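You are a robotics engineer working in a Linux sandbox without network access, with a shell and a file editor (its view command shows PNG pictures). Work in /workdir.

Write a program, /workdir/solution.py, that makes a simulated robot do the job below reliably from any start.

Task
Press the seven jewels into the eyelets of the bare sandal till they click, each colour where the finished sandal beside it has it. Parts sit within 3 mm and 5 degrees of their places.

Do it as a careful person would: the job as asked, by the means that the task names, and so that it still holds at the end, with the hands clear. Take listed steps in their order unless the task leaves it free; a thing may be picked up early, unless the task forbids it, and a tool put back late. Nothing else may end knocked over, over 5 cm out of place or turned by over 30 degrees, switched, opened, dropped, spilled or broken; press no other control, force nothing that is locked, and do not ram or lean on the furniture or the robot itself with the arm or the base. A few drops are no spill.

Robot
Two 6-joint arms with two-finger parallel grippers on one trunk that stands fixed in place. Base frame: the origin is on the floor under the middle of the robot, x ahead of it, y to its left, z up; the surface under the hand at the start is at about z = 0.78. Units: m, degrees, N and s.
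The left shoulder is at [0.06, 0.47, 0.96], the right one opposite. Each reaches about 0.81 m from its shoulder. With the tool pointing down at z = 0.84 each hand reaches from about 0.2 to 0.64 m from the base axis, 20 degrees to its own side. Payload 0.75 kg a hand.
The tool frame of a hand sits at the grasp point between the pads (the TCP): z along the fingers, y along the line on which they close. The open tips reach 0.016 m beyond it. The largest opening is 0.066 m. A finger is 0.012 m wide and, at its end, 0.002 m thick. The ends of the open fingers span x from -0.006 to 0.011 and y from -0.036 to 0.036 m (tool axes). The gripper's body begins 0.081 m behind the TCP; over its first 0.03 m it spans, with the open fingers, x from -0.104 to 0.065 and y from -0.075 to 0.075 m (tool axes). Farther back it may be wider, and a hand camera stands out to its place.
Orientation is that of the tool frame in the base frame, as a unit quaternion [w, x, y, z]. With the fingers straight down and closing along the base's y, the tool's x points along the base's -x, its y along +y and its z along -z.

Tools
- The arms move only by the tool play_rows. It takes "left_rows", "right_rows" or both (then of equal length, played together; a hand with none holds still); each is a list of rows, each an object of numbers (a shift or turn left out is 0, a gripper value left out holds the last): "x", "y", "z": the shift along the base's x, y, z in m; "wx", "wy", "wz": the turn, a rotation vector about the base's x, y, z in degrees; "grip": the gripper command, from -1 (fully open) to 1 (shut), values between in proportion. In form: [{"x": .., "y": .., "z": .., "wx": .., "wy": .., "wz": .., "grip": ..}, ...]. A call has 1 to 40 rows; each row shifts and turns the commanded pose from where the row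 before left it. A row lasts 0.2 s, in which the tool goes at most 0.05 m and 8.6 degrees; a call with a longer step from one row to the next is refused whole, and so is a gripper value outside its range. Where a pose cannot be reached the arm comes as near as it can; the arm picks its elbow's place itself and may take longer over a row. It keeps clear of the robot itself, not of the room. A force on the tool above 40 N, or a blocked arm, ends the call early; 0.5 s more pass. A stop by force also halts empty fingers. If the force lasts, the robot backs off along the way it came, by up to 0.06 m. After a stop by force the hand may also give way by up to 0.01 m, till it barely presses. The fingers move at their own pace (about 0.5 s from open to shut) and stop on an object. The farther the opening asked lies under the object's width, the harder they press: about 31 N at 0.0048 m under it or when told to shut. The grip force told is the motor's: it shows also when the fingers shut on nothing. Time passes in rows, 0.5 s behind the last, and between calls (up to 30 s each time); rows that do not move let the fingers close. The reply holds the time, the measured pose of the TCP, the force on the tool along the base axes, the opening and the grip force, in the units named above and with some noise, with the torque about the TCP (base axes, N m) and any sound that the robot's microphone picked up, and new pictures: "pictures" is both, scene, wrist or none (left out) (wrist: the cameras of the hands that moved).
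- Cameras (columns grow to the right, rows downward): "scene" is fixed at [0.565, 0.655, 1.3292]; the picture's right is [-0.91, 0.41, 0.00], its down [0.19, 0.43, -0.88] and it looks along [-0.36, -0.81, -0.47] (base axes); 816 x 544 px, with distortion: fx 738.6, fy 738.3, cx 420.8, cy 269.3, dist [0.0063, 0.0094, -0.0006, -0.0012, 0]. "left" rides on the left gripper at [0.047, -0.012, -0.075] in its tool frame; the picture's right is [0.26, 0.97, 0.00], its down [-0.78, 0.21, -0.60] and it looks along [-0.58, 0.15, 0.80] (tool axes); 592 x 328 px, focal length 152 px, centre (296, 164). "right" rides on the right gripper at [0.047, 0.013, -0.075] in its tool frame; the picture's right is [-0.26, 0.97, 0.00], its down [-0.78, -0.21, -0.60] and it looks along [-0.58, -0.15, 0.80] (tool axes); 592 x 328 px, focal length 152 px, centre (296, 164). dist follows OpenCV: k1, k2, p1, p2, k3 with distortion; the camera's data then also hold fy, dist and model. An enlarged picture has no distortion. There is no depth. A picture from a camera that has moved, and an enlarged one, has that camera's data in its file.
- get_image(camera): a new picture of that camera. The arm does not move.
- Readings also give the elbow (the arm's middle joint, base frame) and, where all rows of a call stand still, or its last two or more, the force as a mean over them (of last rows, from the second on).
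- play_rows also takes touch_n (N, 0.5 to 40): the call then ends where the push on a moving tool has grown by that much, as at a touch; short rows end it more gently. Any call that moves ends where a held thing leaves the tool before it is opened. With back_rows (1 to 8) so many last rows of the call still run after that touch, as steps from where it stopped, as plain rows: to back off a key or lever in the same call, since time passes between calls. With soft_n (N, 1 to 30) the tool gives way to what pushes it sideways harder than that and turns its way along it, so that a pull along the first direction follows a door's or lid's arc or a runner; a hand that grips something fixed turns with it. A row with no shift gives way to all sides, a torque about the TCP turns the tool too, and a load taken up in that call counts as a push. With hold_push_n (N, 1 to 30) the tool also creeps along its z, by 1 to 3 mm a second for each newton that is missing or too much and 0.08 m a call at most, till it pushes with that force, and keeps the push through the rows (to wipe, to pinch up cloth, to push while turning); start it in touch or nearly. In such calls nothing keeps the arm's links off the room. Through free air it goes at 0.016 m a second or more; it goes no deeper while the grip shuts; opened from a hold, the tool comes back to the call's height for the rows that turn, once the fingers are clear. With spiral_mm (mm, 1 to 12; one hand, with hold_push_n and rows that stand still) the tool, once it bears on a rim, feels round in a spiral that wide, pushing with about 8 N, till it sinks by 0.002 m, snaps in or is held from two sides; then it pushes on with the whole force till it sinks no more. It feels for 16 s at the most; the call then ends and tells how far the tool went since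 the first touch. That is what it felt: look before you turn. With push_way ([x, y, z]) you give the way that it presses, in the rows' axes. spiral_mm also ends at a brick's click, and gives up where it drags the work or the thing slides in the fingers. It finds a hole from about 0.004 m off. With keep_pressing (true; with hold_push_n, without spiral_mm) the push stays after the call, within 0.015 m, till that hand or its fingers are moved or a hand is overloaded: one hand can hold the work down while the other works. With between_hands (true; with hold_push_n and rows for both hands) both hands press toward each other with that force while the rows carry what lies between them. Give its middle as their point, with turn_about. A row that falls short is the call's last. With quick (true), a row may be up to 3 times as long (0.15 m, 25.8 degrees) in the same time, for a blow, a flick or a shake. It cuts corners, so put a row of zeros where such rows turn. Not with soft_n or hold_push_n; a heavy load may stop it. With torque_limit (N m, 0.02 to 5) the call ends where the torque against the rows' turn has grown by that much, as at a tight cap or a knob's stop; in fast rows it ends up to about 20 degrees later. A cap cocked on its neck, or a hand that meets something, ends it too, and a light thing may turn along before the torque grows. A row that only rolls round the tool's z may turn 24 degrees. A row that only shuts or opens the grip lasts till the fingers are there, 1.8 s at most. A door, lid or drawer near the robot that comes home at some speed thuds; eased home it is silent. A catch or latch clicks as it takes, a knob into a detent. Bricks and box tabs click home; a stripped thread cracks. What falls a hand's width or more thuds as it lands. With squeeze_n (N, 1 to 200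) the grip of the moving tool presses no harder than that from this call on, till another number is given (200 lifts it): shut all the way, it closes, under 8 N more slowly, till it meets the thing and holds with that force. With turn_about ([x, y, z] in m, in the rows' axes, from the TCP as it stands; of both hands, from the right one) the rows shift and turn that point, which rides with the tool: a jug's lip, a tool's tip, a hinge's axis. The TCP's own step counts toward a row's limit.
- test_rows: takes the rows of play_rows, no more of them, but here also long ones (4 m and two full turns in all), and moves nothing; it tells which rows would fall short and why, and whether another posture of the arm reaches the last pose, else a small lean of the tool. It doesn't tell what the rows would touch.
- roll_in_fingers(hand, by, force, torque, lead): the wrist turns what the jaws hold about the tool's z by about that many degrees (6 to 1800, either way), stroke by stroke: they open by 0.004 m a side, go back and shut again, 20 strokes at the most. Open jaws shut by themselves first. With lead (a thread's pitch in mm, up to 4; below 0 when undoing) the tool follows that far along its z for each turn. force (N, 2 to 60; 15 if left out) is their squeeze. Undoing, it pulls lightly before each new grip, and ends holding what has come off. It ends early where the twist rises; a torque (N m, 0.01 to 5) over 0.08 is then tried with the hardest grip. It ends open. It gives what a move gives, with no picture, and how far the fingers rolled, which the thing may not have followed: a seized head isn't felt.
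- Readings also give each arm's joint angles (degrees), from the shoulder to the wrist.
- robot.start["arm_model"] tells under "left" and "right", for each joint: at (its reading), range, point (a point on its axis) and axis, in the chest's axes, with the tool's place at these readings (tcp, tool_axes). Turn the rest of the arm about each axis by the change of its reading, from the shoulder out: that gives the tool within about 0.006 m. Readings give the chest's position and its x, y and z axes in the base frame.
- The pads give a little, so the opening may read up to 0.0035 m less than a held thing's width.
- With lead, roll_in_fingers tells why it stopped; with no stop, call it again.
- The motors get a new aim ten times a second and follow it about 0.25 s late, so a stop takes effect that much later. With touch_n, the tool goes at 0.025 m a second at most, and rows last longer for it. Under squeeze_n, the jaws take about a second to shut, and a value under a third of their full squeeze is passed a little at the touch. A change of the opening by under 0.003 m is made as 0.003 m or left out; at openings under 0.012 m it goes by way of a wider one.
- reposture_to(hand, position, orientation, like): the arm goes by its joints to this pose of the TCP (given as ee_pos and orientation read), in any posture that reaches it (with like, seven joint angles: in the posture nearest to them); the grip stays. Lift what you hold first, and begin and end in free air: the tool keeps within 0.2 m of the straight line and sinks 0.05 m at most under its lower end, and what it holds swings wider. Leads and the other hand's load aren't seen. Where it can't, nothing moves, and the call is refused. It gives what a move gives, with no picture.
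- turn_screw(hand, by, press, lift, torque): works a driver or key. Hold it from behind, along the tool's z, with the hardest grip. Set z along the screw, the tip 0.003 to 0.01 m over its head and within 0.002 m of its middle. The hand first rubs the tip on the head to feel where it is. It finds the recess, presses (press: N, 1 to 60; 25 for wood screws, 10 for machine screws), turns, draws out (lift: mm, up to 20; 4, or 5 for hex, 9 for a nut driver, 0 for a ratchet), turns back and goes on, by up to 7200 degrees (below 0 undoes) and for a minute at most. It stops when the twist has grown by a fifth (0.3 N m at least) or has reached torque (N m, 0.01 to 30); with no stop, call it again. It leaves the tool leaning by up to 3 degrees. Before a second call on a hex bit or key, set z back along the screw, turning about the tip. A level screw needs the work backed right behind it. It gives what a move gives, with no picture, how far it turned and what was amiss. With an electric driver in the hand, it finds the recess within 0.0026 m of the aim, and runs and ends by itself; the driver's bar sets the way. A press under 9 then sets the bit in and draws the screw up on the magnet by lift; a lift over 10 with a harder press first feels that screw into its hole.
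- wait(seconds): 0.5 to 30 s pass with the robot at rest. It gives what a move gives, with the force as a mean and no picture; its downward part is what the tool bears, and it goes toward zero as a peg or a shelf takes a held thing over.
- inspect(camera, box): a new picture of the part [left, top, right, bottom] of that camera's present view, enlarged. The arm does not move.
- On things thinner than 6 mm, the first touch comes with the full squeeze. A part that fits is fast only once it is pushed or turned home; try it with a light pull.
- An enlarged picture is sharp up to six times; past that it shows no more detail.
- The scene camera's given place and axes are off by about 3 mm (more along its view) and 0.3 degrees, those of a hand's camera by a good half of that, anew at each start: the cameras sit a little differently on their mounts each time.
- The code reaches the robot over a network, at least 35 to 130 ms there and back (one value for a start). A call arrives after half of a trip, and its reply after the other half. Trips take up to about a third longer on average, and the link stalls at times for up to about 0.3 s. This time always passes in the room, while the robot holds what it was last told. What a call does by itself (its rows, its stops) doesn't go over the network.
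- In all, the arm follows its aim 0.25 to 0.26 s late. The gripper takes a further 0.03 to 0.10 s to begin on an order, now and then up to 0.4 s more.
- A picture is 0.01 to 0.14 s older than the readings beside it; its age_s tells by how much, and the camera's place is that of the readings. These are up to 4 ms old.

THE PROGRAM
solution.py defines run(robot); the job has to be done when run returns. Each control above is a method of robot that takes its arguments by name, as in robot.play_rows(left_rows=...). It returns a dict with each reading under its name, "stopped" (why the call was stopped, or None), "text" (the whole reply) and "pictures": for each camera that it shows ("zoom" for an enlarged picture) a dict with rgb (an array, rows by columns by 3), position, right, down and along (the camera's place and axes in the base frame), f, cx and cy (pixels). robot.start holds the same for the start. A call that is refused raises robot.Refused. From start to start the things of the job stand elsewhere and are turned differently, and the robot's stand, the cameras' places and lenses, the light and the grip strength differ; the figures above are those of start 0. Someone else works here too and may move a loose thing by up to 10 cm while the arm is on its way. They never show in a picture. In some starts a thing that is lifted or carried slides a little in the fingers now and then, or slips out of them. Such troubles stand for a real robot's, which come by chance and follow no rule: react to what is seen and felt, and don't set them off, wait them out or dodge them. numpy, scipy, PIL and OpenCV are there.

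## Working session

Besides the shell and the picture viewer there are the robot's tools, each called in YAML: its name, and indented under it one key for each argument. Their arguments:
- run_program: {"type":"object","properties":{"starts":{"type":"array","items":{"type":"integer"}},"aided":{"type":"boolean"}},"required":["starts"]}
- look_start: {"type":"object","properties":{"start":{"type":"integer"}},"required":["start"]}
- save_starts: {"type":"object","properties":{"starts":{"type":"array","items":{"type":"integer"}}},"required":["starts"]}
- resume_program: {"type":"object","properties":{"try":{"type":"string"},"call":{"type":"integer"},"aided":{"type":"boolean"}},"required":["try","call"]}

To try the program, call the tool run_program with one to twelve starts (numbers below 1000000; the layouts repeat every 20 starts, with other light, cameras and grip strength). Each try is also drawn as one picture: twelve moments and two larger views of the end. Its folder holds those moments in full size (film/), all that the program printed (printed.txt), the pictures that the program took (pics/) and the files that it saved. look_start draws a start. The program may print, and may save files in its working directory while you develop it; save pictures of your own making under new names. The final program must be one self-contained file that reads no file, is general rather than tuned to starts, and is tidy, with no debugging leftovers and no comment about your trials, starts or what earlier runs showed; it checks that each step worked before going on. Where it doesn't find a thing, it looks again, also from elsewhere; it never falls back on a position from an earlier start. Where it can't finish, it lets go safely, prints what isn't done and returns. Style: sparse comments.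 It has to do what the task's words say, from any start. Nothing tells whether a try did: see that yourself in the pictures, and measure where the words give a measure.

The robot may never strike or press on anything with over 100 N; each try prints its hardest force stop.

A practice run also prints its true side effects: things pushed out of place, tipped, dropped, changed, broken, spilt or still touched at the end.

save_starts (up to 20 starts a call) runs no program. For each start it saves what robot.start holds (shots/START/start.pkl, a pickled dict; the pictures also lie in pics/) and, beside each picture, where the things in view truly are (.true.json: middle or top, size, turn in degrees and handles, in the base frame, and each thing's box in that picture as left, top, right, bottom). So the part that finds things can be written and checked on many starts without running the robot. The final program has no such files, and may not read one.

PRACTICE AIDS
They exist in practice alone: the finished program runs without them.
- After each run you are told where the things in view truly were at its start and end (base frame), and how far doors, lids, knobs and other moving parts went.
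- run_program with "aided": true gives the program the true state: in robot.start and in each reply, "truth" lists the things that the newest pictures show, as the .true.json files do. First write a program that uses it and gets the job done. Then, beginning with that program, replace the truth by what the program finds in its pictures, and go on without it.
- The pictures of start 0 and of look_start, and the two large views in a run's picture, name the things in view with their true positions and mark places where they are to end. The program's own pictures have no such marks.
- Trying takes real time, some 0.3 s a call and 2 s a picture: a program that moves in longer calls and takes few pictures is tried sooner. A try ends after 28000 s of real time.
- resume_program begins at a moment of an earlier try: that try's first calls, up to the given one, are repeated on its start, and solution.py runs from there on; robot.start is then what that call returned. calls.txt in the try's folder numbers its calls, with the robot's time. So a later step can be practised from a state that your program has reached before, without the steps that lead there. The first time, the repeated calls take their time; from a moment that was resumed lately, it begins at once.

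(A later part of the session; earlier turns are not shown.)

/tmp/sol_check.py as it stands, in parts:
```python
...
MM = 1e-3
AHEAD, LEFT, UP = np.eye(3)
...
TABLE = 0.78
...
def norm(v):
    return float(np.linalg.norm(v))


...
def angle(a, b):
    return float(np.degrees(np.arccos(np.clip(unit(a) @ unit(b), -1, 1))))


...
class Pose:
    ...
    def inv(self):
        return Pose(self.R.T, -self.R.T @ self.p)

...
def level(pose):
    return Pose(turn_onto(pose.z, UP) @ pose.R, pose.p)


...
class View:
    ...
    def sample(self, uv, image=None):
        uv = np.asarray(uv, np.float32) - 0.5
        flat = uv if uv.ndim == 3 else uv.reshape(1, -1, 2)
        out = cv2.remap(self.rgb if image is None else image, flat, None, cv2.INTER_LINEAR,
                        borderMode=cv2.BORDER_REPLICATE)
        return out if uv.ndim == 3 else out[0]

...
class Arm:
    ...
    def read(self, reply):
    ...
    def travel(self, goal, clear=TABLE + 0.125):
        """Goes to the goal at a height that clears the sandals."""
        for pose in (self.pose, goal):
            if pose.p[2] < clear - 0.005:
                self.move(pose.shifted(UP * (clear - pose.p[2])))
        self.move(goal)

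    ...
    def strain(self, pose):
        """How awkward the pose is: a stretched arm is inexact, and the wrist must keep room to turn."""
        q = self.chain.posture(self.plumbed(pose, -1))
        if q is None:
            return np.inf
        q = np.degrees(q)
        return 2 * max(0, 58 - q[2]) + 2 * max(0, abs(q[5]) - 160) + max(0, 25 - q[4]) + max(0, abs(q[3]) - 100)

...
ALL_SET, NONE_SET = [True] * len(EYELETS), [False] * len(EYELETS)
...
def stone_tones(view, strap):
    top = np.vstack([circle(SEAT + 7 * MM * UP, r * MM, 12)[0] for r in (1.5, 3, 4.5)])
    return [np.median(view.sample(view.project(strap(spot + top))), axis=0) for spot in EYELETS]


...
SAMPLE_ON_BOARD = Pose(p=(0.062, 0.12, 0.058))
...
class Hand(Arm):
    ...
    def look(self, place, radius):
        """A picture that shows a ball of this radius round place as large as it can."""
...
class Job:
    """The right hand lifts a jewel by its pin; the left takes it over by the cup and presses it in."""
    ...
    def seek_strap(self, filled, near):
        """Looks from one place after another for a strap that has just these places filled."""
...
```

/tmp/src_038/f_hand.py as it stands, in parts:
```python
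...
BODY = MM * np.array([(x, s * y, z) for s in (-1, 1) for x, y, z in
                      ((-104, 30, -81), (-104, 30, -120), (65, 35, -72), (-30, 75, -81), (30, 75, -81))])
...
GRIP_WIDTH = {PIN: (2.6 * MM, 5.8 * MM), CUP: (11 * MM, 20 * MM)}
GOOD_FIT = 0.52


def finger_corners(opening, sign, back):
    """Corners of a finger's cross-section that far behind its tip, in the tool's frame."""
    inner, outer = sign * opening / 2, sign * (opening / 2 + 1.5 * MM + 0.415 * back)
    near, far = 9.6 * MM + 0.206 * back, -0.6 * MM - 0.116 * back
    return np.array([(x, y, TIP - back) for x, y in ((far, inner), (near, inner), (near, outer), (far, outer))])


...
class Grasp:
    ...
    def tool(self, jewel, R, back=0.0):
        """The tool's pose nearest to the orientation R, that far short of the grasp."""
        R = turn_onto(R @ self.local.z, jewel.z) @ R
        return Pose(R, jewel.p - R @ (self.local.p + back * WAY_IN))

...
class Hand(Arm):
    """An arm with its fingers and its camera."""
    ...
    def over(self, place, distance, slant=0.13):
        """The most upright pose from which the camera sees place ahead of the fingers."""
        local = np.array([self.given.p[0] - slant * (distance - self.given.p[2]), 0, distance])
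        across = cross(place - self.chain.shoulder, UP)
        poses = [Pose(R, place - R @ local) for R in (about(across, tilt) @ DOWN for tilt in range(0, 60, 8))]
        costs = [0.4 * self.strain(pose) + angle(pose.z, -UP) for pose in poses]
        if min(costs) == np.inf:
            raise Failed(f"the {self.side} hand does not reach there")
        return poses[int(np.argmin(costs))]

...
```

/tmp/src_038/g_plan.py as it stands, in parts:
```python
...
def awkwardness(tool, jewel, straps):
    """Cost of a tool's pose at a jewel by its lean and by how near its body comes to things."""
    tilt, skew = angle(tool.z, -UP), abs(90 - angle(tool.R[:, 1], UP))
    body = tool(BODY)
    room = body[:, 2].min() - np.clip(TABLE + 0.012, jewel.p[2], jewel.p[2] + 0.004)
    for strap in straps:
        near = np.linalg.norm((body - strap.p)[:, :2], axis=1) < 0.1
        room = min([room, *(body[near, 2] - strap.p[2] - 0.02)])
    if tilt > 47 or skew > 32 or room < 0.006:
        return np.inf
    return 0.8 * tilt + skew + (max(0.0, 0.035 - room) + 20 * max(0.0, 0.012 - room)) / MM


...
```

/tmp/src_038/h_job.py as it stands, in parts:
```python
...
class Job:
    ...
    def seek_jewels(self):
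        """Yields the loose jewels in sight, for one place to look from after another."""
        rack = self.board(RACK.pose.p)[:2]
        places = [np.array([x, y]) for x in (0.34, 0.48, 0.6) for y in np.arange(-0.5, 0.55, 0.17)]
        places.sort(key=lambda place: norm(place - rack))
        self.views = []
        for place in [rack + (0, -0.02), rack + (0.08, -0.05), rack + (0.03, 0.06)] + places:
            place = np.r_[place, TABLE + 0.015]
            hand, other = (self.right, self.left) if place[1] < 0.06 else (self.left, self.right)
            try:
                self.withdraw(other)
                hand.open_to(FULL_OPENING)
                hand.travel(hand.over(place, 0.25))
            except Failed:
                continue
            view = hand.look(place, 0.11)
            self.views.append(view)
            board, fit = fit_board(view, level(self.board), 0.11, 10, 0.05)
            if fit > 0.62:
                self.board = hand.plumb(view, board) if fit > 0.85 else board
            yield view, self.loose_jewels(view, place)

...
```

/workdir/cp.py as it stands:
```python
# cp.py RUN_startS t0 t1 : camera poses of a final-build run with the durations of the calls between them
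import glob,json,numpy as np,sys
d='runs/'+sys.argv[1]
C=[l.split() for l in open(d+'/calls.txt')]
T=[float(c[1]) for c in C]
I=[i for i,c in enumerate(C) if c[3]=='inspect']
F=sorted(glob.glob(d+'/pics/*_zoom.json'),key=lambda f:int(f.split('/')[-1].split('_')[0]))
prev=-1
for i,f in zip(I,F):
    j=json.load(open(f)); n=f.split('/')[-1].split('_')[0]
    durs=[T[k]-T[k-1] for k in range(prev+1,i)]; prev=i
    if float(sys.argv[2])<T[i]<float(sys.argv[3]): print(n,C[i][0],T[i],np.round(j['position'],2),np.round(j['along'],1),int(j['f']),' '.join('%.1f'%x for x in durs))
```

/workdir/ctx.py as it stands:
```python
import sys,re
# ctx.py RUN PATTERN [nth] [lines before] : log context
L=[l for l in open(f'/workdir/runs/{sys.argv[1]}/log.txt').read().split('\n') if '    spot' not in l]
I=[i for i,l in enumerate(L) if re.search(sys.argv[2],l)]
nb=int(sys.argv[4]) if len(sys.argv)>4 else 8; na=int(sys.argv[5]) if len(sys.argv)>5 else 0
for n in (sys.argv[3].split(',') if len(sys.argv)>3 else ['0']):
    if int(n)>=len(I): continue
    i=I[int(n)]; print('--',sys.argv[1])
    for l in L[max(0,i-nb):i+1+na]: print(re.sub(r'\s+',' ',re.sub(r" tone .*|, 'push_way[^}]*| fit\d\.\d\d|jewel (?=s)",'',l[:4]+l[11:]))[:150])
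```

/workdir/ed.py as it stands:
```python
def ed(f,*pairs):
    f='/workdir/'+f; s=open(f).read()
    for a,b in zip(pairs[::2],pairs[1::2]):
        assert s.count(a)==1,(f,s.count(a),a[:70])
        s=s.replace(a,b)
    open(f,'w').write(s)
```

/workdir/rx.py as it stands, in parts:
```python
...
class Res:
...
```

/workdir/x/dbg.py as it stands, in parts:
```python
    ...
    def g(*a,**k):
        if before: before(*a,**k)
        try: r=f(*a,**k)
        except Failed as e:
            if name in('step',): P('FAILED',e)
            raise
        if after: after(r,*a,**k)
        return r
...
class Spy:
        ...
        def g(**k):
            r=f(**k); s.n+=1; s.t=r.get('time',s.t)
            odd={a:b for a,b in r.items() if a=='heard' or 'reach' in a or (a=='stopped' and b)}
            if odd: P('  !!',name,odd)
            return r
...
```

```bash
cd /workdir && cat runs/038_start419/printed.txt; for r in 022_start6 023_start21 023_start24 024_start25 027_start111 029_start303 033_start303; do python3 ctx.py $r "left the tool" 0 6 3; done 2>&1 | cut -c1-150
```

```text
A step did not work: the jewel is not where it was.
A step did not work: the right arm was stopped (stopped in row 8 (right hand): the held thing left the tool; the commanded pose is now the measured one).
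A step did not work: no more jewels are to be found.
A step did not work: no more jewels are to be found.
A step did not work: no more jewels are to be found.
A step did not work: no more jewels are to be found.
Not done: no jewel of the right colour has clicked into these eyelets: middle right; no more jewels are to be found.
-- 022_start6
 736 n264 s0.91 at [ 410.9 -265.3 790.2] tilt 145 local [16.4 -0.9 13.7] [0.82 0.12 0.55]
 736 gap 0.3
 737 right grip 1 {'squeeze_n': 6} w 1.9 F [-7.44 -5.14 1.8 ] [ 405.2 -274. 808.3]
 738 right grip 1 {'squeeze_n': 200} w 1.9 F [-7.95 -5.08 1.57] [ 405.4 -273.9 808.3]
 740 HAND_OVER
 741 n265 s0.86 at [ 412.9 -262.4 816.3] tilt 137 local [20.1 -0.1 10.1] [0.9 0.03 0.43]
 743 !! play_rows {'stopped': 'stopped in row 17 (right hand): the held thing left the tool; the commanded pose is now the measured one', 'heard': 'th
 743 FAILED the right arm was stopped (stopped in row 17 (right hand): the held thing left the tool; the commanded pose is now the measured one)
 743 BACK_OFF
 744 FETCH
-- 023_start21
 780 misfit 0.43 
 781 gap 2.2
 783 n277 s0.87 at [409.6 -83.2 796.1] tilt 94 local [14.4 0.7 13.9] [ 0.97 -0.02 0.24]
 783 gap 0.0
 784 right grip 1 {'squeeze_n': 6} w 4.4 F [-3.8 -4.63 2.46] [394.4 -88.3 807.1]
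 785 right grip 1 {'squeeze_n': 200} w 4.4 F [-3.18 -4.3 2.36] [394.4 -88.2 807. ]
 787 !! play_rows {'stopped': 'stopped in row 5 (right hand): the held thing left the tool; the commanded pose is now the measured one'}
 787 FAILED the right arm was stopped (stopped in row 5 (right hand): the held thing left the tool; the commanded pose is now the measured one)
 787 BACK_OFF
 788 FETCH
-- 023_start24
 909 n319 s0.85 at [ 439.8 -175.7 787.4] tilt 122 local [17.5 0.6 13.8] [0.98 0.01 0.22]
 909 gap 3.1
 911 n320 s0.83 at [ 440.9 -175. 787.7] tilt 122 local [15. 1.7 13.1] [ 0.97 -0.01 0.23]
 911 gap 0.5
 912 right grip 1 {'squeeze_n': 6} w 4.6 F [-1.7 -0.53 3.66] [ 432. -172.6 805. ]
 913 right grip 1 {'squeeze_n': 200} w 4.6 F [-1.06 -0.46 3.24] [ 432. -172.6 804.9]
 915 !! play_rows {'stopped': 'stopped in row 5 (right hand): the held thing left the tool; the commanded pose is now the measured one'}
 915 FAILED the right arm was stopped (stopped in row 5 (right hand): the held thing left the tool; the commanded pose is now the measured one)
 915 BACK_OFF
 916 FETCH
-- 024_start25
 373 n145 s0.85 at [ 346.1 -276.9 785.3] tilt 91 local [15.9 0.1 14.4] [0.97 0.02 0.23]
 373 gap 1.6
 374 right grip 1 {'squeeze_n': 6} w 4.2 F [ 8.11 5.91 -0.85] [ 354.2 -261.1 796.3]
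 375 right grip 1 {'squeeze_n': 200} w 4.2 F [ 7.39 5.2 -0.18] [ 353.9 -261.3 796.3]
 377 HAND_OVER
 378 n146 s0.82 at [ 343.3 -280.1 812.2] tilt 89 local [16.5 -0.6 13.4] [ 0.98 -0.01 0.2 ]
 379 !! play_rows {'stopped': 'stopped in row 6 (right hand): the held thing left the tool; the commanded pose is now the measured one'}
 379 FAILED the right arm was stopped (stopped in row 6 (right hand): the held thing left the tool; the commanded pose is now the measured one)
 379 BACK_OFF
 380 FETCH
-- 027_start111
 568 support 0.79
 568 offset h0 [ 1.2 -1. 1. ] F [-4.2 2.2 1.7] held None
 569 left grip None {} w 10.7 F [ 1.99 -0.31 9.47] [358.4 301.5 876.2]
 570 left grip None {} w 11.2 F [ 1.13 0.53 19.02] [358.5 302.3 875.3]
 571 left grip None {} w 11.4 F [ 1.12 0.67 26.37] [358.6 302.4 874.9]
 572 left grip None {} w 13.0 F [ 1.29 0.3 33.01] [358.2 302.7 873. ]
 574 !! play_rows {'stopped': 'stopped in row 4 (left hand): the held thing left the tool; the commanded pose is now the measured one'}
 574 FAILED the left arm was stopped (stopped in row 4 (left hand): the held thing left the tool; the commanded pose is now the measured one)
 574 BACK_OFF
 575 REVIEW
-- 029_start303
 435 right grip 1 {'squeeze_n': 6} w 15.5 F [2.42 2.05 5. ] [ 305. -292.1 797.7]
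 436 right grip 1 {'squeeze_n': 200} w 14.8 F [1.83 1.52 6.49] [ 305. -292. 797.7]
 438 LAY right
 439 n167 s0.91 at [ 306. -292. 813.2] tilt 92 local [-0.9 -1. 10.1] [0.62 0.78 0. ]
 439 spot [ 391.4 -128.8 788. ]
 439 laying cost 0 tooltilt 0 jeweltilt 90
 441 !! play_rows {'stopped': 'stopped in row 14 (right hand): the held thing left the tool; the commanded pose is now the measured one'}
 441 FAILED the right arm was stopped (stopped in row 14 (right hand): the held thing left the tool; the commanded pose is now the measured one)
 441 BACK_OFF
 442 FETCH
-- 033_start303
 264 misfit 0.36 blocked
 265 gap 3.7
 267 n107 s0.82 at [ 417.2 -360.4 786.3] tilt 91 local [14.8 0.1 12.9] [ 0.98 -0.01 0.22]
 267 gap 0.2
 268 right grip 1 {'squeeze_n': 6} w 4.4 F [-6.41 -1.57 3.58] [ 400.5 -359.3 796.1]
 269 right grip 1 {'squeeze_n': 200} w 4.4 F [-6.08 -1.37 3.34] [ 400.8 -359.2 796.2]
 271 !! play_rows {'stopped': 'stopped in row 5 (right hand): the held thing left the tool; the commanded pose is now the measured one'}
 271 FAILED the right arm was stopped (stopped in row 5 (right hand): the held thing left the tool; the commanded pose is now the measured one)
 271 BACK_OFF
 272 FETCH
```

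```bash
cd /workdir && python3 cp.py 038_start419 620 1130 | awk '{ if (NF>12 || 1) print }' | cut -c1-120 | awk 'length($0)>72'
```

```text
430 386 632.0 [ 0.33 -0.18  1.12] [ 0.6 -0.2 -0.8] 370 2.0 1.2 1.3 2.0 1.7 2.6 1.3 2.4
474 428 706.2 [ 0.33 -0.17  1.12] [ 0.5 -0.2 -0.8] 374 2.1 6.7 2.2 2.0 2.1 1.9 2.1 1.2 1.2 1.3 2.2 2.1 2.3 7.7
548 499 810.6 [ 0.33 -0.18  1.12] [ 0.6 -0.2 -0.8] 366 1.9 1.3 1.6 2.1 1.6 3.0 1.5 2.5
587 537 876.8 [ 0.34 -0.17  1.12] [ 0.5 -0.2 -0.8] 378 2.1 6.9 2.5 2.0 2.1 1.8 1.9 1.2 1.3 1.2 2.3 1.2 2.3 4.8
659 606 988.3 [ 0.33 -0.18  1.12] [ 0.6 -0.2 -0.8] 364 1.9 1.3 1.9 1.8 1.7 2.8 1.7 2.5
691 637 1043.6 [ 0.33 -0.18  1.12] [ 0.5 -0.2 -0.8] 378 2.2 7.2 2.7 2.1 1.5 1.8 4.9
```

```bash
cd /workdir && cat build.py x/dbg.py x/e17.py rx.py; sed -n 630,645p runs/038_start419/calls.txt; cat src/e_tboard.py
```

```text
import glob,sys
s=''.join(open(f).read() for f in sorted(glob.glob('/workdir/src/*.py')) if len(sys.argv)<2 or 'z_' not in f)
if len(sys.argv)>1: s+='\n\n'+open('/workdir/x/lib.py').read()+''.join('\n\n'+open(f).read() for f in sys.argv[1:])
compile(s,'solution','exec')
open('/workdir/solution.py','w').write(s)
import time,traceback,pickle,sys
_LOGF=[]
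ROB=[None]
def P(*a):
    r=ROB[0]; _LOGF.append('%4d %6.1f '%(r.n,r.t)+' '.join(str(x) for x in a))
def wrap(obj,name,after=None,before=None):
    f=getattr(obj,name) if not isinstance(obj,dict) else obj[name]
    def g(*a,**k):
        if before: before(*a,**k)
        try: r=f(*a,**k)
        except Failed as e:
            if name in('step',): P('FAILED',e)
            raise
        if after: after(r,*a,**k)
        return r
    if isinstance(obj,dict): obj[name]=g
    else: setattr(obj,name,g)
def mm(v): return np.round(np.asarray(v)*1e3,1)
G=globals(); SURVEY=[False]; KEEP=[]
def keep(kind,view,**k):
    KEEP.append(dict(kind=kind,n=_N[0],jpg=cv2.imencode('.jpg',np.asarray(view.raw,np.uint8),[1,96])[1],f=view.f,c=view.c,R=view.pose.R,p=view.pose.p,hidden=cv2.imencode('.png',view.hidden)[1],**k))
def _fj(J,view,place,within,axis=None,cone=180):
    if view.depth(place)>0.23:
        if J: P('    spot',mm(place),round(J.score,2),'tilt %.0f'%angle(J.pose.z,UP))
        return
    if J is None: P('  n%d no jewel'%_N[0]); note(view,[],'none'); return
    loc=view.tool.inv()*J.pose
    P('  n%d jewel s%.2f fit%.2f'%(_N[0],J.score,J.fit),'at',mm(J.pose.p),'tilt %.0f'%angle(J.pose.z,UP),'local',mm(loc.p),loc.z,'tone',None if J.tone is None else np.round(J.tone))
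    keep('jewel',view,place=place,within=within,axis=axis,cone=cone,JR=J.pose.R,Jp=J.pose.p,score=J.score)
    note(view,[(jewel_outline,J.pose)],'s%.2f'%J.score)
wrap(G,'find_jewel',_fj)
def _fs(r,view,guess,filled,within,lean):
    P('  n%d strap s%.2f'%(_N[0],r[1]),mm(r[0].p),np.degrees(turn_of(r[0].R)),''.join('x' if f else 'o' for f in filled))
    keep('strap',view,gR=guess.R,gp=guess.p,filled=list(filled),within=within,lean=lean,SR=r[0].R,Sp=r[0].p,score=r[1])
    note(view,[(lambda e:joined(strap_parts(filled,e)),r[0])],'strap %.2f'%r[1])
wrap(G,'fit_strap',_fs)
wrap(G,'fit_parts',lambda r,view,parts,guess,*a:P('  calib',round(r[1],2),mm((guess.inv()*r[0]).p)) if parts.func is finger_parts else None)
def _js(r,view,place,*a): P('  n%d survey'%_N[0],mm(place)); keep('survey',view,place=place); note(view,[(lambda e:circle(0,.012,20),Pose(np.eye(3),p)) for p in r],'survey')
wrap(G,'jewel_spots',_js)
def _sg(r,view,place,*a): P('  n%d guesses'%_N[0],mm(place),[(mm(g.p),round(toe_ahead(view,g),2)) for g in r]); keep('wide',view,place=place); note(view,[(lambda e:joined(strap_parts(NONE_SET,e)),g) for g in r],'wide')
wrap(G,'strap_guesses',_sg)
wrap(G,'bare_eyelets',lambda r,*a:P('  bare',''.join('o' if b else 'x' for b in r)))
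def _fb(r,view,guess,*a):
    P('  n%d board s%.2f'%(_N[0],r[1]),mm(r[0].p),np.degrees(turn_of(r[0].R))); note(view,[(lambda e:BOARD_LINES,r[0])],'board %.2f'%r[1])
wrap(G,'fit_board',_fb)
wrap(G,'cup_gap',lambda r,l:P('  gap %.1f'%(r*1e3)) if sys._getframe(2).f_code.co_name=='snug_up' else None)
wrap(G,'support',lambda r,*a,**k:P('  support %.2f'%r) if k else None)
def _pg(r,hand,jewel,parts,blocks,*a):
    if sys._getframe(3).f_code.co_name=='pick' and len(r)>1: P('  plan cost %.0f tight %.0f'%(r[0],tightness(r[1],r[2],hand.mount.p,blocks,3.5)),'walls',[(round(float(b.beside(jewel.p))*1e3),round((b.pose.p[2]-jewel.p[2])*1e3)) for b in blocks if b.beside(jewel.p)<.03])
wrap(G,'plan_grasp',_pg)
_V0=View.__init__
def _vi(s,rgb,*a):
    _V0(s,rgb,*a); s.raw=rgb
View.__init__=_vi
_J0=Jewel.__init__
def _ji(s,*a,**k):
    _J0(s,*a,**k)
    if sys._getframe(1).f_code.co_name=='review': P('   seat fit %.2f tilt %.0f'%(s.fit,angle(s.pose.z,a[1].z)),mm(a[1].inv()(s.pose.p)))
Jewel.__init__=_ji
wrap(Job,'review',lambda r,s:P('  filled',''.join('C' if c else 'x' if f else 'o' for f,c in zip(s.filled,s.clicked))))
wrap(G,'stone_tones',lambda r,*a:P('  tones',np.round(r).astype(int).tolist()))
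wrap(G,'plan_laying',lambda r,h,*a:P('  spot',mm(a[0])) or P('  laying cost %.0f'%r[0],*(['tooltilt %.0f jeweltilt %.0f'%(angle(r[1].z,-UP),angle((r[1]*h.held).z,UP))] if len(r)>1 else [])))
for n in('step','study_sandals','fetch','pick','lay','hand_over','set_jewel','press_with_tips','seek_strap','back_off','review','pull_out','finish'):
    if hasattr(Job,n): wrap(Job,n,before=(lambda n:lambda *a:P(n.upper(),*[x.side for x in a if isinstance(x,Hand)]) if n!='step' else None)(n))
wrap(Job,'eyelets_like',lambda r,s,t:P('  eyelet',[int(k) for k in r],np.array([norm(chroma(t)-chroma(o)) for o in s.tones])))
wrap(Job,'close_in',lambda r,s,k,h,w:P('  offset h%.0f'%(h*1e3),mm(s.offset(k)),'F',s.left.force,'held',s.left.held and mm(s.left.held.p)))
wrap(Hand,'approach',before=lambda h,j,g,R:P(' take',h.side,g.part,int(round(np.degrees(np.arctan2(g.local.z[0],-g.local.z[2])))),'skew %.0f'%np.degrees(np.arcsin(g.local.z[1])),'open %.0f'%(g.opening*1e3),'tilt %.0f'%angle(R[:,2],-UP),'want',mm(g.local.p),'q',np.round(np.degrees(h.chain.posture(g.tool(j,R)))) if h.chain.posture(g.tool(j,R)) is not None else None))
wrap(Grasp,'misfit',lambda r,*a:P('  misfit %.2f'%r,'blocked'*bool(a[2])))
wrap(Arm,'play',lambda r,h,poses,grip=None,rest=0,**o:P('  ',h.side,'grip',grip,o,'w %.1f'%(h.width*1e3),'F',h.force,mm(h.pose.p)) if grip==1 or sys._getframe(2).f_code.co_name=='press' else None)
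_mv=Arm.move
def _move(h,goal,*a,**k):
    q0,l0,sl,p0=h.q.copy(),h.lead.copy(),h.slack(),h.pose
    pl=h.play; got=[]
    h.play=lambda poses,**o:(got.append(poses),pl(poses,**o))[1]
    try: _mv(h,goal,*a,**k)
    finally: del h.play
    KEEP.append(dict(kind='move',side=h.side,by=sys._getframe(2).f_code.co_name,q0=q0,l0=l0,slack=sl,q=h.q.copy(),aim=h.chain.inverse(got[0][-1],h.q)[0],goal=h.chain.inverse(goal,h.q)[0],miss=h.pose.to(goal),way=p0.to(goal),F=h.force,R=h.pose.R))
Arm.move=_move
wrap(Hand,'plumb',lambda r,h,*a:P('  lean',h.side,np.degrees(h.lean)))
wrap(Arm,'touch_down',lambda r,h,p:P('  touched',mm(h.pose.p-p.p),'F',h.force))
wrap(Arm,'move',lambda r,h,goal,*a,**k:P('  !! far off',h.side,mm(h.pose.to(goal)[:3]),'F',h.force) if norm(h.pose.to(goal)[:3])>0.012 else None)
class Spy:
    def __init__(s,robot): s._r=robot; s.n=0; s.t=0
    def __getattr__(s,name):
        f=getattr(s._r,name)
        if name in('start','Refused'): return f
        def g(**k):
            r=f(**k); s.n+=1; s.t=r.get('time',s.t)
            odd={a:b for a,b in r.items() if a=='heard' or 'reach' in a or (a=='stopped' and b)}
            if odd: P('  !!',name,odd)
            return r
        return g
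def run(robot):
    robot=ROB[0]=Spy(robot); t=time.process_time(); job=Job(robot)
    try: job.work()
    except Exception: P(traceback.format_exc()); print(traceback.format_exc()[-600:])
    finally:
        open('log.txt','w').write('\n'.join(_LOGF)); pickle.dump(KEEP,open('keep.pkl','wb'))
        print('fails',sum('FAILED' in l for l in _LOGF),'clicked',sum(job.clicked),'filled',sum(job.filled),'cpu %.0f'%(time.process_time()-t))
_ways=ways_to_grasp
def _work(self):
    hand=self.right
    for h in (self.left,self.right): h.calibrate()
    self.study_sandals()
    def steep(jewel):
        out=unit((jewel.p-hand.chain.shoulder)*[1,1,0])
        for part,cost,R in _ways(jewel):
            if cost>=140 and part==CUP and abs(R[2,1])<1e-6 and 40<angle(R[:,2],-UP)<43 and angle(R[:,2]*[1,1,0],out)<12: yield part,cost-140,R
    res=[]
    for trial in range(4):
        stage='steep'
        try:
            G['ways_to_grasp']=steep
            try: self.fetch()
            finally: G['ways_to_grasp']=_ways
            if not hand.loaded: raise Failed('left took it')
            stage='farlay'
            y=min(self.board.p[1]-0.13,-0.06); s=hand.chain.shoulder
            spot=np.array([s[0]+np.sqrt(0.708**2-(y-s[1])**2),y,TABLE+0.008])
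            hand.see_held()
            z=hand.pose.z; o=spot-s
            R=about(UP,np.degrees(np.arctan2(o[1],o[0])-np.arctan2(z[1],z[0])))@hand.pose.R
            tool=Pose(R,spot-R@hand.held.p)
            P('FARLAY',mm(spot),hand.strain(tool))
            hand.travel(tool.shifted(0.035*UP)); hand.touch_down(tool); hand.open_to(0.028); hand.play([],rest=3)
            hand.shift(0.02*UP-0.02*hand.pose.z,pace=0.012)
            stage='farpick'
            for t in range(3):
                try: self.pick(hand,Pose(p=spot),[]); break
                except Failed as e:
                    res.append('far miss: %s'%e); P('FAILED',e); self.back_off()
            else: raise Failed('gave up')
            res.append('FAR OK')
            stage='lay'
            self.lay(hand)
            self.misses+=[[hand.pose.p+0.03*hand.pose.z,None,UP]]*3
        except (Failed,self.robot.Refused) as e:
            res.append('%s: %s'%(stage,e)); P('FAILED',e); self.back_off()
            if hand.loaded:
                with contextlib.suppress(Failed): self.lay(hand)
    print('; '.join(res))
Job.work=_work
# rx.py START x/exp.py : build a resume experiment with the start's arm model embedded
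import sys,pickle,base64,subprocess,numpy as np
st=pickle.load(open(f'/workdir/shots/{int(sys.argv[1])%20}/start.pkl','rb')) if len(sys.argv)<4 else pickle.load(open(sys.argv[3],'rb'))
for p in st['pictures'].values(): p['rgb']=None
for p in st['pictures'].values():
    for k in p: p[k]=np.asarray(p[k]).tolist() if p[k] is not None else None
open('/workdir/x/_st.py','w').write('ST=%r\n'%{k:v for k,v in st.items() if k!='text'}+'''
class Res:
    def __init__(s,robot):
        s._r=robot; s.start=dict(ST); s.now=robot.start
        for p in s.start['pictures'].values(): p['rgb']=np.zeros((328,592,3),np.uint8)
    def __getattr__(s,n): return getattr(s._r,n)
def hands(robot):
    r=Res(robot); snd=[]; H=[Hand(r,a,snd) for a in('left','right')]
    now=robot.wait(seconds=0.5)
    for h in H: h.read(now)
    return H
''')
subprocess.run(['python3','/workdir/build.py','x/_st.py',sys.argv[2]])
630 1023.3 s play_rows
631 1030.5 s play_rows
632 1033.2 s play_rows
633 1035.3 s play_rows
634 1036.8 s play_rows
635 1038.6 s play_rows
636 1043.5 s play_rows
637 1043.6 s inspect
638 1046.1 s play_rows
639 1048.1 s play_rows
640 1048.3 s inspect
641 1050.2 s play_rows
642 1052.5 s play_rows
643 1052.7 s inspect
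644 1055.6 s play_rows
645 1057.5 s play_rows


# ---------------------------------------------------------------- the board

class Block:
    """A flat thing with rounded corners; its frame lies in the middle of its top."""

    def __init__(self, pose, half, radius, margin=0.0):
        self.pose, self.half, self.radius, self.margin = pose, np.array(half), radius, margin

    def beside(self, points):
        d = np.abs(self.pose.inv()(points)[..., :2]) - self.half + self.radius
        return np.linalg.norm(np.maximum(d, 0), axis=-1) + np.minimum(d.max(-1), 0) - self.radius

    def clearance(self, points):
        return np.maximum(self.beside(points) - self.margin, self.pose.inv()(points)[..., 2] - MM)

    def placed(self, pose):
        return Block(pose * self.pose, self.half, self.radius, self.margin)

    def sides(self, pitch):
        parts = []
        for x, y, R in ((*self.half, 0), (*self.half[::-1], 90), (*self.half, 180), (*self.half[::-1], 270)):
            ends = (self.pose * Pose(about(UP, R)))([(x, self.radius - y, 0), (x, y - self.radius, 0)])
            parts.append(line(*ends, int(2 * y / pitch)))
        return parts


BOARD = Block(Pose(), (0.125, 0.23), 2 * MM)
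RACK = Block(Pose(p=(-0.02, -0.165, 0.012)), (0.082, 0.042), 4 * MM)
HOLES = np.array([(x, y, 0) for x in (-0.06, -0.02, 0.02) for y in (-0.022, 0.022)] + [(0.06, 0, 0)])
SAMPLE_ON_BOARD = Pose(p=(0.062, 0.12, 0.058))
TABLE_TOP = Block(Pose(p=(0, 0, -0.012)), (9, 9), 0)
SANDAL = [Block(Pose(p=(0, -0.052, INSOLE_HEIGHT - STRAP_HEIGHT)), (0.036, 0.126), 0.034, 7 * MM),
          Block(Pose(p=(0, 0.005, INSOLE_HEIGHT - STRAP_HEIGHT)), (0.052, 0.07), 0.04, 5 * MM),
          Block(Pose(), (0.048, 0.045), 0.01, 5 * MM)]
BOARD_LINES = joined(BOARD.sides(3 * MM) + RACK.sides(2 * MM) + [circle(h, 2.7 * MM, 12) for h in RACK.pose(HOLES)])


def fit_board(view, guess, within, swing, lean):
    """The board's pose, sought that far round the guess and turned by up to swing degrees, and how well it fits."""
    pixel = 0.008 * max(view.pose.p[2] - TABLE, 0.15)
    middle = view.on_level(view.size / 2, guess.p[2])
    reach, side = int(within / pixel), int(0.16 / pixel) * 2
    corner = middle[:2] - pixel * (side / 2 + reach)
    X, T, _ = BOARD_LINES
    levels = {z: edge_sectors(*view.plan(guess.p[2] + z, corner, pixel, (side + 2 * reach,) * 2)) for z in set(X[:, 2])}
    levels = {z: [cv2.GaussianBlur(edges - 0.25, (0, 0), 1.2) for edges in sectors] for z, sectors in levels.items()}
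    options = []
    for yaw in range(-swing, swing + 1, 2):
        pose = guess * RACK.pose * Pose(about(UP, yaw)) * RACK.pose.inv()
        pixels = ((pose(X)[:, :2] - corner) / pixel).astype(int) - reach
        score = np.zeros((2 * reach, 2 * reach), np.float32)
        for (u, v), sector, z in zip(pixels, sector_of(T @ pose.R.T), X[:, 2]):
            if 0 <= min(u, v) and max(u, v) < side:
                score += levels[z][sector][v:v + 2 * reach, u:u + 2 * reach]
        _, best, _, at = cv2.minMaxLoc(score)
        options.append((best, pose.shifted(np.r_[(np.array(at) - reach) * pixel, 0])))
    pose = max(options, key=lambda option: option[0])[1]
    return fit_outline(view, lambda eye: BOARD_LINES, pose, [0.01] * 3 + [lean] * 3, [8, 6, 5, 4, 3, 2, 2])


def settled(jewel):
    """A jewel that seems nearly upright or upside down stands just so."""
    pole = np.copysign(1, jewel.z[2]) * UP
    return Pose(frame_along(pole), jewel.p) if angle(jewel.z, pole) < 15 else jewel


def lowest(jewel):
    """Height of what the jewel lies on, or of the rim of the hole that it stands in."""
    if angle(jewel.z, UP) < 25:
        return jewel.p[2] - HALF_CUP
    return jewel.p[2] - extent(-jewel.z[2])


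def blocks_round(jewel, eye, blocks):
    """The blocks that rise above a jewel's ground, moved along the line of sight till it rests on that ground."""
    sight, places = unit(jewel.p - eye), []
    for ground in blocks:
        depth = (jewel.p[2] - lowest(jewel) - ground.pose.inv()(jewel.p)[2]) / (sight @ ground.pose.z)
        place = jewel.p + depth * sight
        higher = [block for block in blocks if ground.pose.inv()(block.pose.p)[2] > 3 * MM]
        amiss = max([0.0, ground.beside(place)] + [4 * MM - block.beside(place) for block in higher])
        places.append((abs(depth) + 6 * amiss, jewel.p - place, higher))
    _, shift, higher = min(places, key=lambda item: item[0])
    return [block.placed(Pose(p=shift)) for block in higher]
```

```bash
cd /workdir && cat x/lib.py | head -80; cat p3.py; python3 - <<'E'
import json,glob
for f in sorted(glob.glob('shots/19/**/*.true.json',recursive=True)):
    j=json.load(open(f)); 
    if 'scene' in f:
        for t in (j if isinstance(j,list) else j.get('things',j)):
            s=json.dumps(t)
            if 'jewel' not in s: print(s[:260])
E
```

```text
import pickle,os
np.set_printoptions(precision=2,suppress=True,linewidth=200)
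DOWN_=np.diag([-1.,1,-1])
LOG=[];_N=[0]
def save(): pickle.dump(LOG,open('log.pkl','wb'))
def note(view,items,text):
    im=np.ascontiguousarray(np.clip(view.raw,0,255).astype(np.uint8)).copy()
    for outline,pose in items:
        X,T,w=outline(pose.inv()(view.pose.p))
        for u in view.project(pose(X)): cv2.circle(im,(int((u[0]-.5)*16),int((u[1]-.5)*16)),9,(255,0,255),-1,cv2.LINE_AA,4)
    im[cv2.morphologyEx(view.hidden,cv2.MORPH_GRADIENT,np.ones((2,2)))>0]=(0,255,255)
    text='%d %s'%(_N[0],text)
    cv2.putText(im,text,(2,14),0,0.5,(0,0,0),3); cv2.putText(im,text,(2,14),0,0.5,(255,255,255),1)
    cv2.imwrite('n%03d.jpg'%_N[0],im[...,::-1],[1,90]); _N[0]+=1
def show(tag,h,r):
    extra={k:v for k,v in r.items() if not k.startswith(('left_','right_','chest','text','time','pictures','truth','stopped'))}
    print(tag,h.side,h.pose.p*1e3,'w',h.width,r[h.side+'_finger_force'],'F',h.force,r['stopped'],extra)
class Spy:
    def __init__(s,robot): s._r=robot; s.n=0; s.t=0; s.last=robot.start
    def __getattr__(s,name):
        f=getattr(s._r,name)
        if name in('start','Refused'): return f
        def g(**k):
            r=f(**k); s.n+=1; s.t=r.get('time',s.t); s.last=r
            odd={a:b for a,b in r.items() if a=='heard' or 'reach' in a or (a=='stopped' and b)}
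            if odd: print('   !!',s.n,name,odd)
            return r
        return g
exec(open('dev.py').read())
class Rb: pass
r=Rb(); r.start=pickle.load(open('shots/10/start.pkl','rb')); L,R=Hand(r,'left',[]),Hand(r,'right',[])
B,J,T=truth(10); board=Pose(p=B)
straps=[Pose(np.eye(3),B+[-.062,.122,.058]),Pose(np.eye(3),B+[.062,.122,.058])]
for xy in eval(sys.argv[1]):
    print(xy,'dist %.3f'%norm(np.array(xy)-R.chain.shoulder[:2]))
    out=np.array(xy)-R.chain.shoulder[:2]; rad=np.degrees(np.arctan2(out[1],out[0]))
    for tilt in (50,90,122,144,180):
        o=[];t0=time.time()
        for yaw in (range(0,181,30) if tilt<180 else [0]):
            j=Pose(about(UP,yaw+rad)@about(LEFT,tilt),(*xy,0)); j=j.shifted(UP*(TABLE+extent(-j.z[2])))
            b=plan_grasp(R,j,(PIN,CUP),[],straps,[])
            o.append('none' if len(b)==1 else '%s%d%s t%.0f q%.0f c%.0f'%(b[2].part[0],round(np.degrees(np.arctan2(b[2].local.z[0],-b[2].local.z[2]))),'~%.0f'%np.degrees(np.arcsin(b[2].local.z[1])) if abs(b[2].local.z[1])>.1 else '',angle(b[1].z,-UP),np.degrees(R.chain.posture(b[1])[2]),b[0]))
        print('  %3d'%tilt,' | '.join(o),'%.1fs'%((time.time()-t0)/len(o)))
{"name": "bare sandal", "centre": [0.328, 0.07, 0.822], "size": [0.25, 0.103, 0.061], "yaw": 90.0, "tilt": 0, "foot_top_z": [0.792, 0.853], "box": [279, 207, 422, 318]}
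{"name": "sandal board", "centre": [0.39, 0.0, 0.792], "size": [0.46, 0.25, 0.024], "yaw": -90.0, "tilt": 0, "foot_top_z": [0.78, 0.804], "box": [245, 165, 587, 412]}
{"name": "finished sandal", "centre": [0.452, 0.07, 0.829], "size": [0.25, 0.103, 0.073], "yaw": 90.0, "tilt": 0, "foot_top_z": [0.792, 0.865], "box": [330, 165, 470, 265]}
{"name": "olive duster", "centre": [0.606, 0.134, 0.793], "corners": [[0.67, 0.098, 0.782], [0.668, 0.196, 0.781], [0.549, 0.175, 0.782], [0.577, 0.075, 0.798]], "top_z": 0.819, "own_corners": [[0.668, 0.196, 0.781], [0.549, 0.175, 0.782], [0.549, 0.104, 0.782
{"name": "middle bench drawer", "centre": [0.406, 0.02, 0.662], "handles": [[0.219, 0.02, 0.677]], "moves": "slides", "axis": [-1.0, 0.0, 0.0], "now": 0.0, "shut_open": [0.0, 0.33], "box": [233, 286, 488, 462]}
{"name": "right small cupboard door", "centre": [0.774, -0.419, 1.002], "handles": [[0.734, -0.33, 0.98]], "moves": "turns", "axis": [0.0, 0.0, 1.0], "pivot": [0.774, -0.55, 0.0], "now": 0.0, "shut_open": [0.0, 112.0], "box": [687, -12, 843, 278]}
{"name": "school shoe", "centre": [0.621, 0.275, 0.815], "size": [0.225, 0.083, 0.07], "yaw": 4.0, "tilt": 0, "foot_top_z": [0.78, 0.85], "box": [324, 83, 408, 163]}
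{"name": "tie of the olive duster", "centre": [0.705, 0.13, 0.782], "corners": [[0.724, 0.141, 0.782], [0.68, 0.148, 0.782], [0.675, 0.126, 0.782], [0.717, 0.112, 0.782]], "top_z": 0.782, "box": [445, 125, 473, 144]}
{"name": "right bench drawer", "centre": [0.406, -0.487, 0.662], "handles": [[0.219, -0.487, 0.677]], "moves": "slides", "axis": [-1.0, 0.0, 0.0], "now": 0.0, "shut_open": [0.0, 0.33], "box": [487, 454, 630, 549]}
```

```bash
cd /workdir && python3 - <<'E'
from ed import ed
ed('src/f_hand.py','''GOOD_FIT = 0.52
''','''GOOD_FIT = 0.52
# Farther ahead than this, a jewel may lie at the foot of something tall.
CLEAR_DEPTH = 0.71


def overhang(tool):
    """How far the gripper's body stands out beyond the clear depth, in mm."""
    return max(0.0, tool(BODY)[:, 0].max() - CLEAR_DEPTH) / MM
''')
ed('src/f_hand.py','costs = [0.4 * self.strain(pose) + angle(pose.z, -UP) for pose in poses]','costs = [0.4 * self.strain(pose) + angle(pose.z, -UP) + overhang(pose) for pose in poses]')
ed('src/g_plan.py','return 0.8 * tilt + skew + (max(0.0, 0.035 - room) + 20 * max(0.0, 0.012 - room)) / MM','return 0.8 * tilt + skew + 3 * overhang(tool) + (max(0.0, 0.035 - room) + 20 * max(0.0, 0.012 - room)) / MM')
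ed('src/h_job.py','''for x in (0.34, 0.48, 0.6) for y''','''for x in (0.34, 0.48, 0.6, 0.72) for y''')
E
cat > /tmp/t.py <<'E'
exec(open('dev.py').read())
class Rb: pass
r=Rb(); r.start=pickle.load(open('shots/19/start.pkl','rb')); L,R=Hand(r,'left',[]),Hand(r,'right',[])
for x in (0.48,0.6,0.72):
  for y in np.arange(-0.5,0.55,0.17):
    h=R if y<0.06 else L
    try:
        p=h.over(np.array([x,y,TABLE+.015]),0.25); print(x,round(y,2),'tilt %.0f'%angle(p.z,-UP),p.p.round(3),'body',p(BODY).max(0).round(3),'strain %.0f'%h.strain(p))
    except Failed as e: print(x,y,e)
for pl in ([.75,-.384,.788],[.70,-.3,.788],[.66,-.4,.788],[.62,-.2,.788]):
  for d,s in ((0.11,.36),(.13,.05)):
    p=R.over(np.array(pl),d,s); print(pl,'tilt %.0f'%angle(p.z,-UP),p.p.round(3),'body',p(BODY).max(0).round(3),'strain %.0f'%R.strain(p))
E
python3 /tmp/t.py; python3 p3.py "[(0.75,-0.384),(0.70,-0.33)]"; awk '$2>1100 && $2<1175' runs/038_start419/calls.txt | tr '\n' ';'; grep -n "PLACES\|^EYELETS" -A1 src/e_strap.py | head
```

```text
0.48 -0.5 tilt 0 [ 0.48 -0.5   1.04] body [ 0.59 -0.42  1.17] strain 0
0.48 -0.33 tilt 0 [ 0.48 -0.33  1.04] body [ 0.59 -0.26  1.17] strain 0
0.48 -0.16 tilt 8 [ 0.46 -0.18  1.04] body [ 0.55 -0.11  1.18] strain 0
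0.48 0.01 tilt 24 [ 0.42 -0.07  1.02] body [ 0.5  -0.02  1.17] strain 0
0.48 0.18 tilt 8 [0.46 0.2  1.04] body [0.55 0.28 1.18] strain 0
0.48 0.35 tilt 0 [0.48 0.35 1.04] body [0.59 0.42 1.17] strain 0
0.48 0.52 tilt 0 [0.48 0.52 1.04] body [0.59 0.59 1.17] strain 0
0.6 -0.5 tilt 8 [ 0.57 -0.5   1.04] body [ 0.66 -0.42  1.18] strain 3
0.6 -0.33 tilt 8 [ 0.57 -0.34  1.04] body [ 0.66 -0.27  1.18] strain 19
0.6 -0.16 tilt 16 [ 0.55 -0.19  1.04] body [ 0.63 -0.13  1.18] strain 15
0.6 0.01 tilt 32 [ 0.51 -0.08  1.01] body [ 0.57 -0.04  1.16] strain 0
0.6 0.18 tilt 16 [0.54 0.21 1.04] body [0.63 0.3  1.18] strain 5
0.6 0.35 tilt 8 [0.57 0.36 1.04] body [0.66 0.43 1.18] strain 14
0.6 0.52 tilt 8 [0.57 0.52 1.04] body [0.66 0.59 1.18] strain 4
0.72 -0.5 tilt 24 [ 0.62 -0.49  1.02] body [ 0.69 -0.42  1.18] strain 0
0.72 -0.33 tilt 24 [ 0.62 -0.35  1.02] body [ 0.69 -0.28  1.18] strain 0
0.72 -0.16 tilt 32 [ 0.6  -0.22  1.01] body [ 0.66 -0.16  1.17] strain 0
0.72 0.01 tilt 40 [ 0.59 -0.09  0.99] body [ 0.64 -0.04  1.15] strain 5
0.72 0.18 tilt 32 [0.6  0.23 1.01] body [0.66 0.33 1.17] strain 0
0.72 0.35 tilt 24 [0.62 0.37 1.02] body [0.69 0.45 1.18] strain 0
0.72 0.52 tilt 24 [0.62 0.51 1.02] body [0.69 0.58 1.18] strain 0
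[0.75, -0.384, 0.788] tilt 40 [ 0.67 -0.39  0.86] body [ 0.69 -0.32  1.02] strain 6
[0.75, -0.384, 0.788] tilt 48 [ 0.68 -0.4   0.9 ] body [ 0.69 -0.33  1.06] strain 12
[0.7, -0.3, 0.788] tilt 24 [ 0.64 -0.31  0.88] body [ 0.7  -0.24  1.03] strain 0
[0.7, -0.3, 0.788] tilt 32 [ 0.67 -0.32  0.92] body [ 0.71 -0.26  1.08] strain 0
[0.66, -0.4, 0.788] tilt 8 [ 0.62 -0.4   0.89] body [ 0.72 -0.33  1.03] strain 2
[0.66, -0.4, 0.788] tilt 24 [ 0.64 -0.41  0.92] body [ 0.7  -0.34  1.07] strain 0
[0.62, -0.2, 0.788] tilt 16 [ 0.57 -0.21  0.89] body [ 0.66 -0.15  1.03] strain 0
[0.62, -0.2, 0.788] tilt 24 [ 0.61 -0.22  0.92] body [ 0.68 -0.16  1.07] strain 0
(0.75, -0.384) dist 0.695
   50 c-90 t40 q55 c328 | c78 t33 q46 c333 | c72 t34 q48 c324 | c54 t32 q42 c348 | c-6~38 t42 q57 c385 | c3~10 t46 q59 c372 | c4 t46 q63 c358 0.6s
   90 p116 t32 q39 c266 | p116 t39 q59 c205 | p109 t35 q52 c242 | p88 t30 q37 c314 | c48~53 t42 q57 c388 | c-60 t36 q51 c320 | c48 t42 q58 c308 0.5s
  122 c-168~6 t46 q62 c352 | c-174~31 t46 q62 c378 | c170~51 t42 q57 c386 | c127~57 t42 q57 c386 | c-96 t38 q54 c321 | c-90 t33 q45 c318 | c78 t44 q60 c302 0.6s
  144 c170 t46 q62 c350 | c164~21 t46 q62 c370 | p123 t47 q53 c293 | p116 t46 q59 c282 | c108 t43 q56 c324 | c102 t43 q55 c320 | c102 t42 q58 c309 0.4s
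  180 c138 t42 q57 c314 0.4s
(0.7, -0.33) dist 0.655
   50 c78 t29 q58 c137 | c78 t29 q60 c157 | c66 t30 q61 c163 | c54 t32 q63 c165 | c-48 t30 q60 c197 | c-30 t32 q64 c215 | c7~-9 t42 q73 c222 0.5s
   90 p116 t32 q61 c81 | p109 t27 q62 c62 | p102 t32 q67 c83 | p88 t30 q61 c133 | c-60 t36 q60 c165 | c-60 t31 q63 c149 | c-60 t36 q61 c158 0.6s
  122 c-169~10 t46 q77 c217 | c138 t28 q57 c193 | c132 t26 q55 c187 | p102 t34 q59 c161 | c-96 t32 q61 c153 | c-90 t33 q65 c137 | c-90 t33 q64 c133 0.3s
  144 c169~7 t46 q77 c215 | c138 t37 q52 c207 | p123 t41 q60 c156 | c-126 t33 q63 c149 | c-114 t34 q61 c149 | c-114 t31 q62 c136 | c-114 t31 q61 c130 0.3s
  180 c138 t42 q73 c168 0.3s
669 1101.6 s play_rows;670 1101.8 s inspect;671 1103.0 s play_rows;672 1107.1 s play_rows;673 1107.2 s inspect;674 1108.4 s play_rows;675 1110.9 s play_rows;676 1111.0 s inspect;677 1114.1 s play_rows;678 1115.3 s play_rows;679 1117.8 s play_rows;680 1117.9 s inspect;681 1122.2 s play_rows;682 1124.5 s play_rows;683 1124.6 s inspect;684 1129.7 s play_rows;685 1130.8 s play_rows;686 1134.1 s play_rows;687 1134.2 s inspect;688 1137.6 s play_rows;689 1138.7 s play_rows;690 1141.8 s play_rows;691 1141.9 s inspect;692 1143.2 s play_rows;693 1146.2 s play_rows;694 1146.4 s inspect;695 1147.6 s play_rows;696 1150.1 s play_rows;697 1150.2 s inspect;698 1151.5 s play_rows;699 1153.5 s play_rows;700 1153.7 s inspect;701 1154.9 s play_rows;702 1158.0 s play_rows;703 1158.2 s inspect;704 1159.4 s play_rows;705 1161.9 s play_rows;706 1162.0 s inspect;707 1163.2 s play_rows;708 1165.3 s play_rows;709 1165.5 s inspect;710 1167.7 s play_rows;711 1168.7 s play_rows;712 1173.0 s play_rows;713 1173.1 s inspect;714 1173.5 s inspect;6:EYELETS = MM * np.array([(0, 0, 0), (28, 0, -0.7), (-28, 0, -0.7), (15, 31, -2.3), (-15, 31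, -2.3),
7-                         (15, -31, 2.5), (-15, -31, 2.5)])
8:PLACES = ("centre", "middle right", "middle left", "toe right", "toe left", "heel right", "heel left")
9-RING = 5.6 * MM
```

save_starts:
  starts: [419]

```text
shots/419: start.pkl, pics/000_scene.true.json, pics/000_right.true.json, pics/000_left.true.json
```

```bash
cd /workdir && cat > x/e18.py <<'E'
_run=run
def run(robot): _run(Res(robot))
_work=Job.work
def _study(self):
    self.filled=[k!=1 for k in range(7)]; self.clicked=list(self.filled); self.fast=6
    conf=self.confirm_strap
    for name,filled,near in(('strap',self.filled,np.array([.328,.122])),('sample',ALL_SET,np.array([.452,.122]))):
        self.confirm_strap=lambda w,g,f:conf(w,g,f) if norm(g.p[:2]-near)<.05 else None
        setattr(self,name,self.seek_strap(filled,near))
    del self.confirm_strap
    self.tones = stone_tones(self.left.look(self.sample.p, 0.05), self.sample)
    self.board = level(self.sample) * SAMPLE_ON_BOARD.inv()
    self.left.travel(self.left.rest)
def _w(self):
    now=self.robot.wait(seconds=0.5)
    for h in (self.left,self.right): h.read(now)
    self.study_sandals=lambda:_study(self)
    _work(self)
Job.work=_w
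E
python3 rx.py 419 x/e18.py shots/419/start.pkl && python3 build.py x/_st.py x/dbg.py x/e18.py; cp -r /tmp/src_038 /workdir/src_038_keep 2>/dev/null
```

```text
(no output)
```

resume_program:
  try: "038_start419"
  call: 672

```text
start 419: the program ran to its end; ended at 1411 s after 195 calls; force stops 0; side effects: none; picture: runs/040_start419/film.png
truly, at the start (base frame, m): red jewel middle [0.279, -0.182, 0.8], turned -4.0 degrees; white jewel middle [0.31, -0.143, 0.807], turned -90.0 degrees; white jewel middle [0.39, -0.187, 0.807], turned -90.0 degrees; green jewel middle [0.343, -0.217, 0.8], turned -3.0 degrees; green jewel middle [0.439, -0.226, 0.8], turned 51.0 degrees; blue jewel middle [0.317, -0.089, 0.8], turned 107.0 degrees; blue jewel middle [0.39, -0.143, 0.807], turned -90.0 degrees; bare sandal middle [0.328, 0.07, 0.822], turned 90.0 degrees; finished sandal middle [0.452, 0.07, 0.829], turned 90.0 degrees; sandal board middle [0.39, 0.0, 0.792], turned -90.0 degrees; olive duster middle [0.606, 0.134, 0.793], its own corners [[0.668, 0.196, 0.781], [0.549, 0.175, 0.782], [0.549, 0.105, 0.782], [0.67, 0.099, 0.782]], 36% lying open; middle bench drawer middle [0.406, 0.02, 0.662], slid to 0.0 (shut 0.0, open 0.33); right small cupboard door middle [0.774, -0.419, 1.002], turned to 0.0 degrees (shut 0.0, open 112.0); school shoe middle [0.621, 0.275, 0.815], turned 4.0 degrees; tie of the olive duster middle [0.705, 0.13, 0.782]
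truly, at the end (base frame, m): red jewel middle [0.327, 0.119, 0.853], turned -128.0 degrees; white jewel middle [0.299, 0.119, 0.853], turned -11.0 degrees; white jewel middle [0.355, 0.119, 0.853], turned -14.0 degrees; green jewel middle [0.312, 0.15, 0.851], turned -103.0 degrees; green jewel middle [0.342, 0.15, 0.851], turned -41.0 degrees; blue jewel middle [0.313, 0.088, 0.856], turned -103.0 degrees; blue jewel middle [0.343, 0.088, 0.856], turned -13.0 degrees; bare sandal middle [0.328, 0.071, 0.822], turned 91.0 degrees; finished sandal middle [0.452, 0.07, 0.829], turned 90.0 degrees; school shoe middle [0.619, 0.385, 0.815], turned 4.0 degrees; school shoe middle [0.621, 0.275, 0.815], turned 4.0 degrees; right bench drawer middle [0.406, -0.487, 0.662], slid to 0.0 (shut 0.0, open 0.33); sandal board middle [0.39, 0.0, 0.792], turned -90.0 degrees; left bench drawer middle [0.406, 0.527, 0.662], slid to 0.0 (shut 0.0, open 0.33); olive duster middle [0.606, 0.134, 0.793], its own corners [[0.668, 0.196, 0.781], [0.549, 0.175, 0.782], [0.549, 0.105, 0.782], [0.67, 0.099, 0.782]], 36% lying open; flat sandal middle [0.624, 0.537, 0.807], turned -12.0 degrees
truly, parts that move: middle bench drawer slides from 0 (shut) to 330 (open) mm: 0 at the start, 0 to 0 on the way, 0 at the end; right small cupboard door turns from 0 (shut) to 112 (open) degrees: 0 at the start, 0 to 0 on the way, -0 at the end; left bench drawer slides from 0 (shut) to 330 (open) mm: 0 at the start, 0 to 0 on the way, 0 at the end; right bench drawer slides from 0 (shut) to 330 (open) mm: 0 at the start, 0 to 0 on the way, 0 at the end; left small cupboard door turns from 0 (shut) to 112 (open) degrees: 0 at the start, 0 to 0 on the way, 0 at the end
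All seven jewels have clicked in and match the sample.
fails 0 clicked 7 filled 7 cpu 41
```

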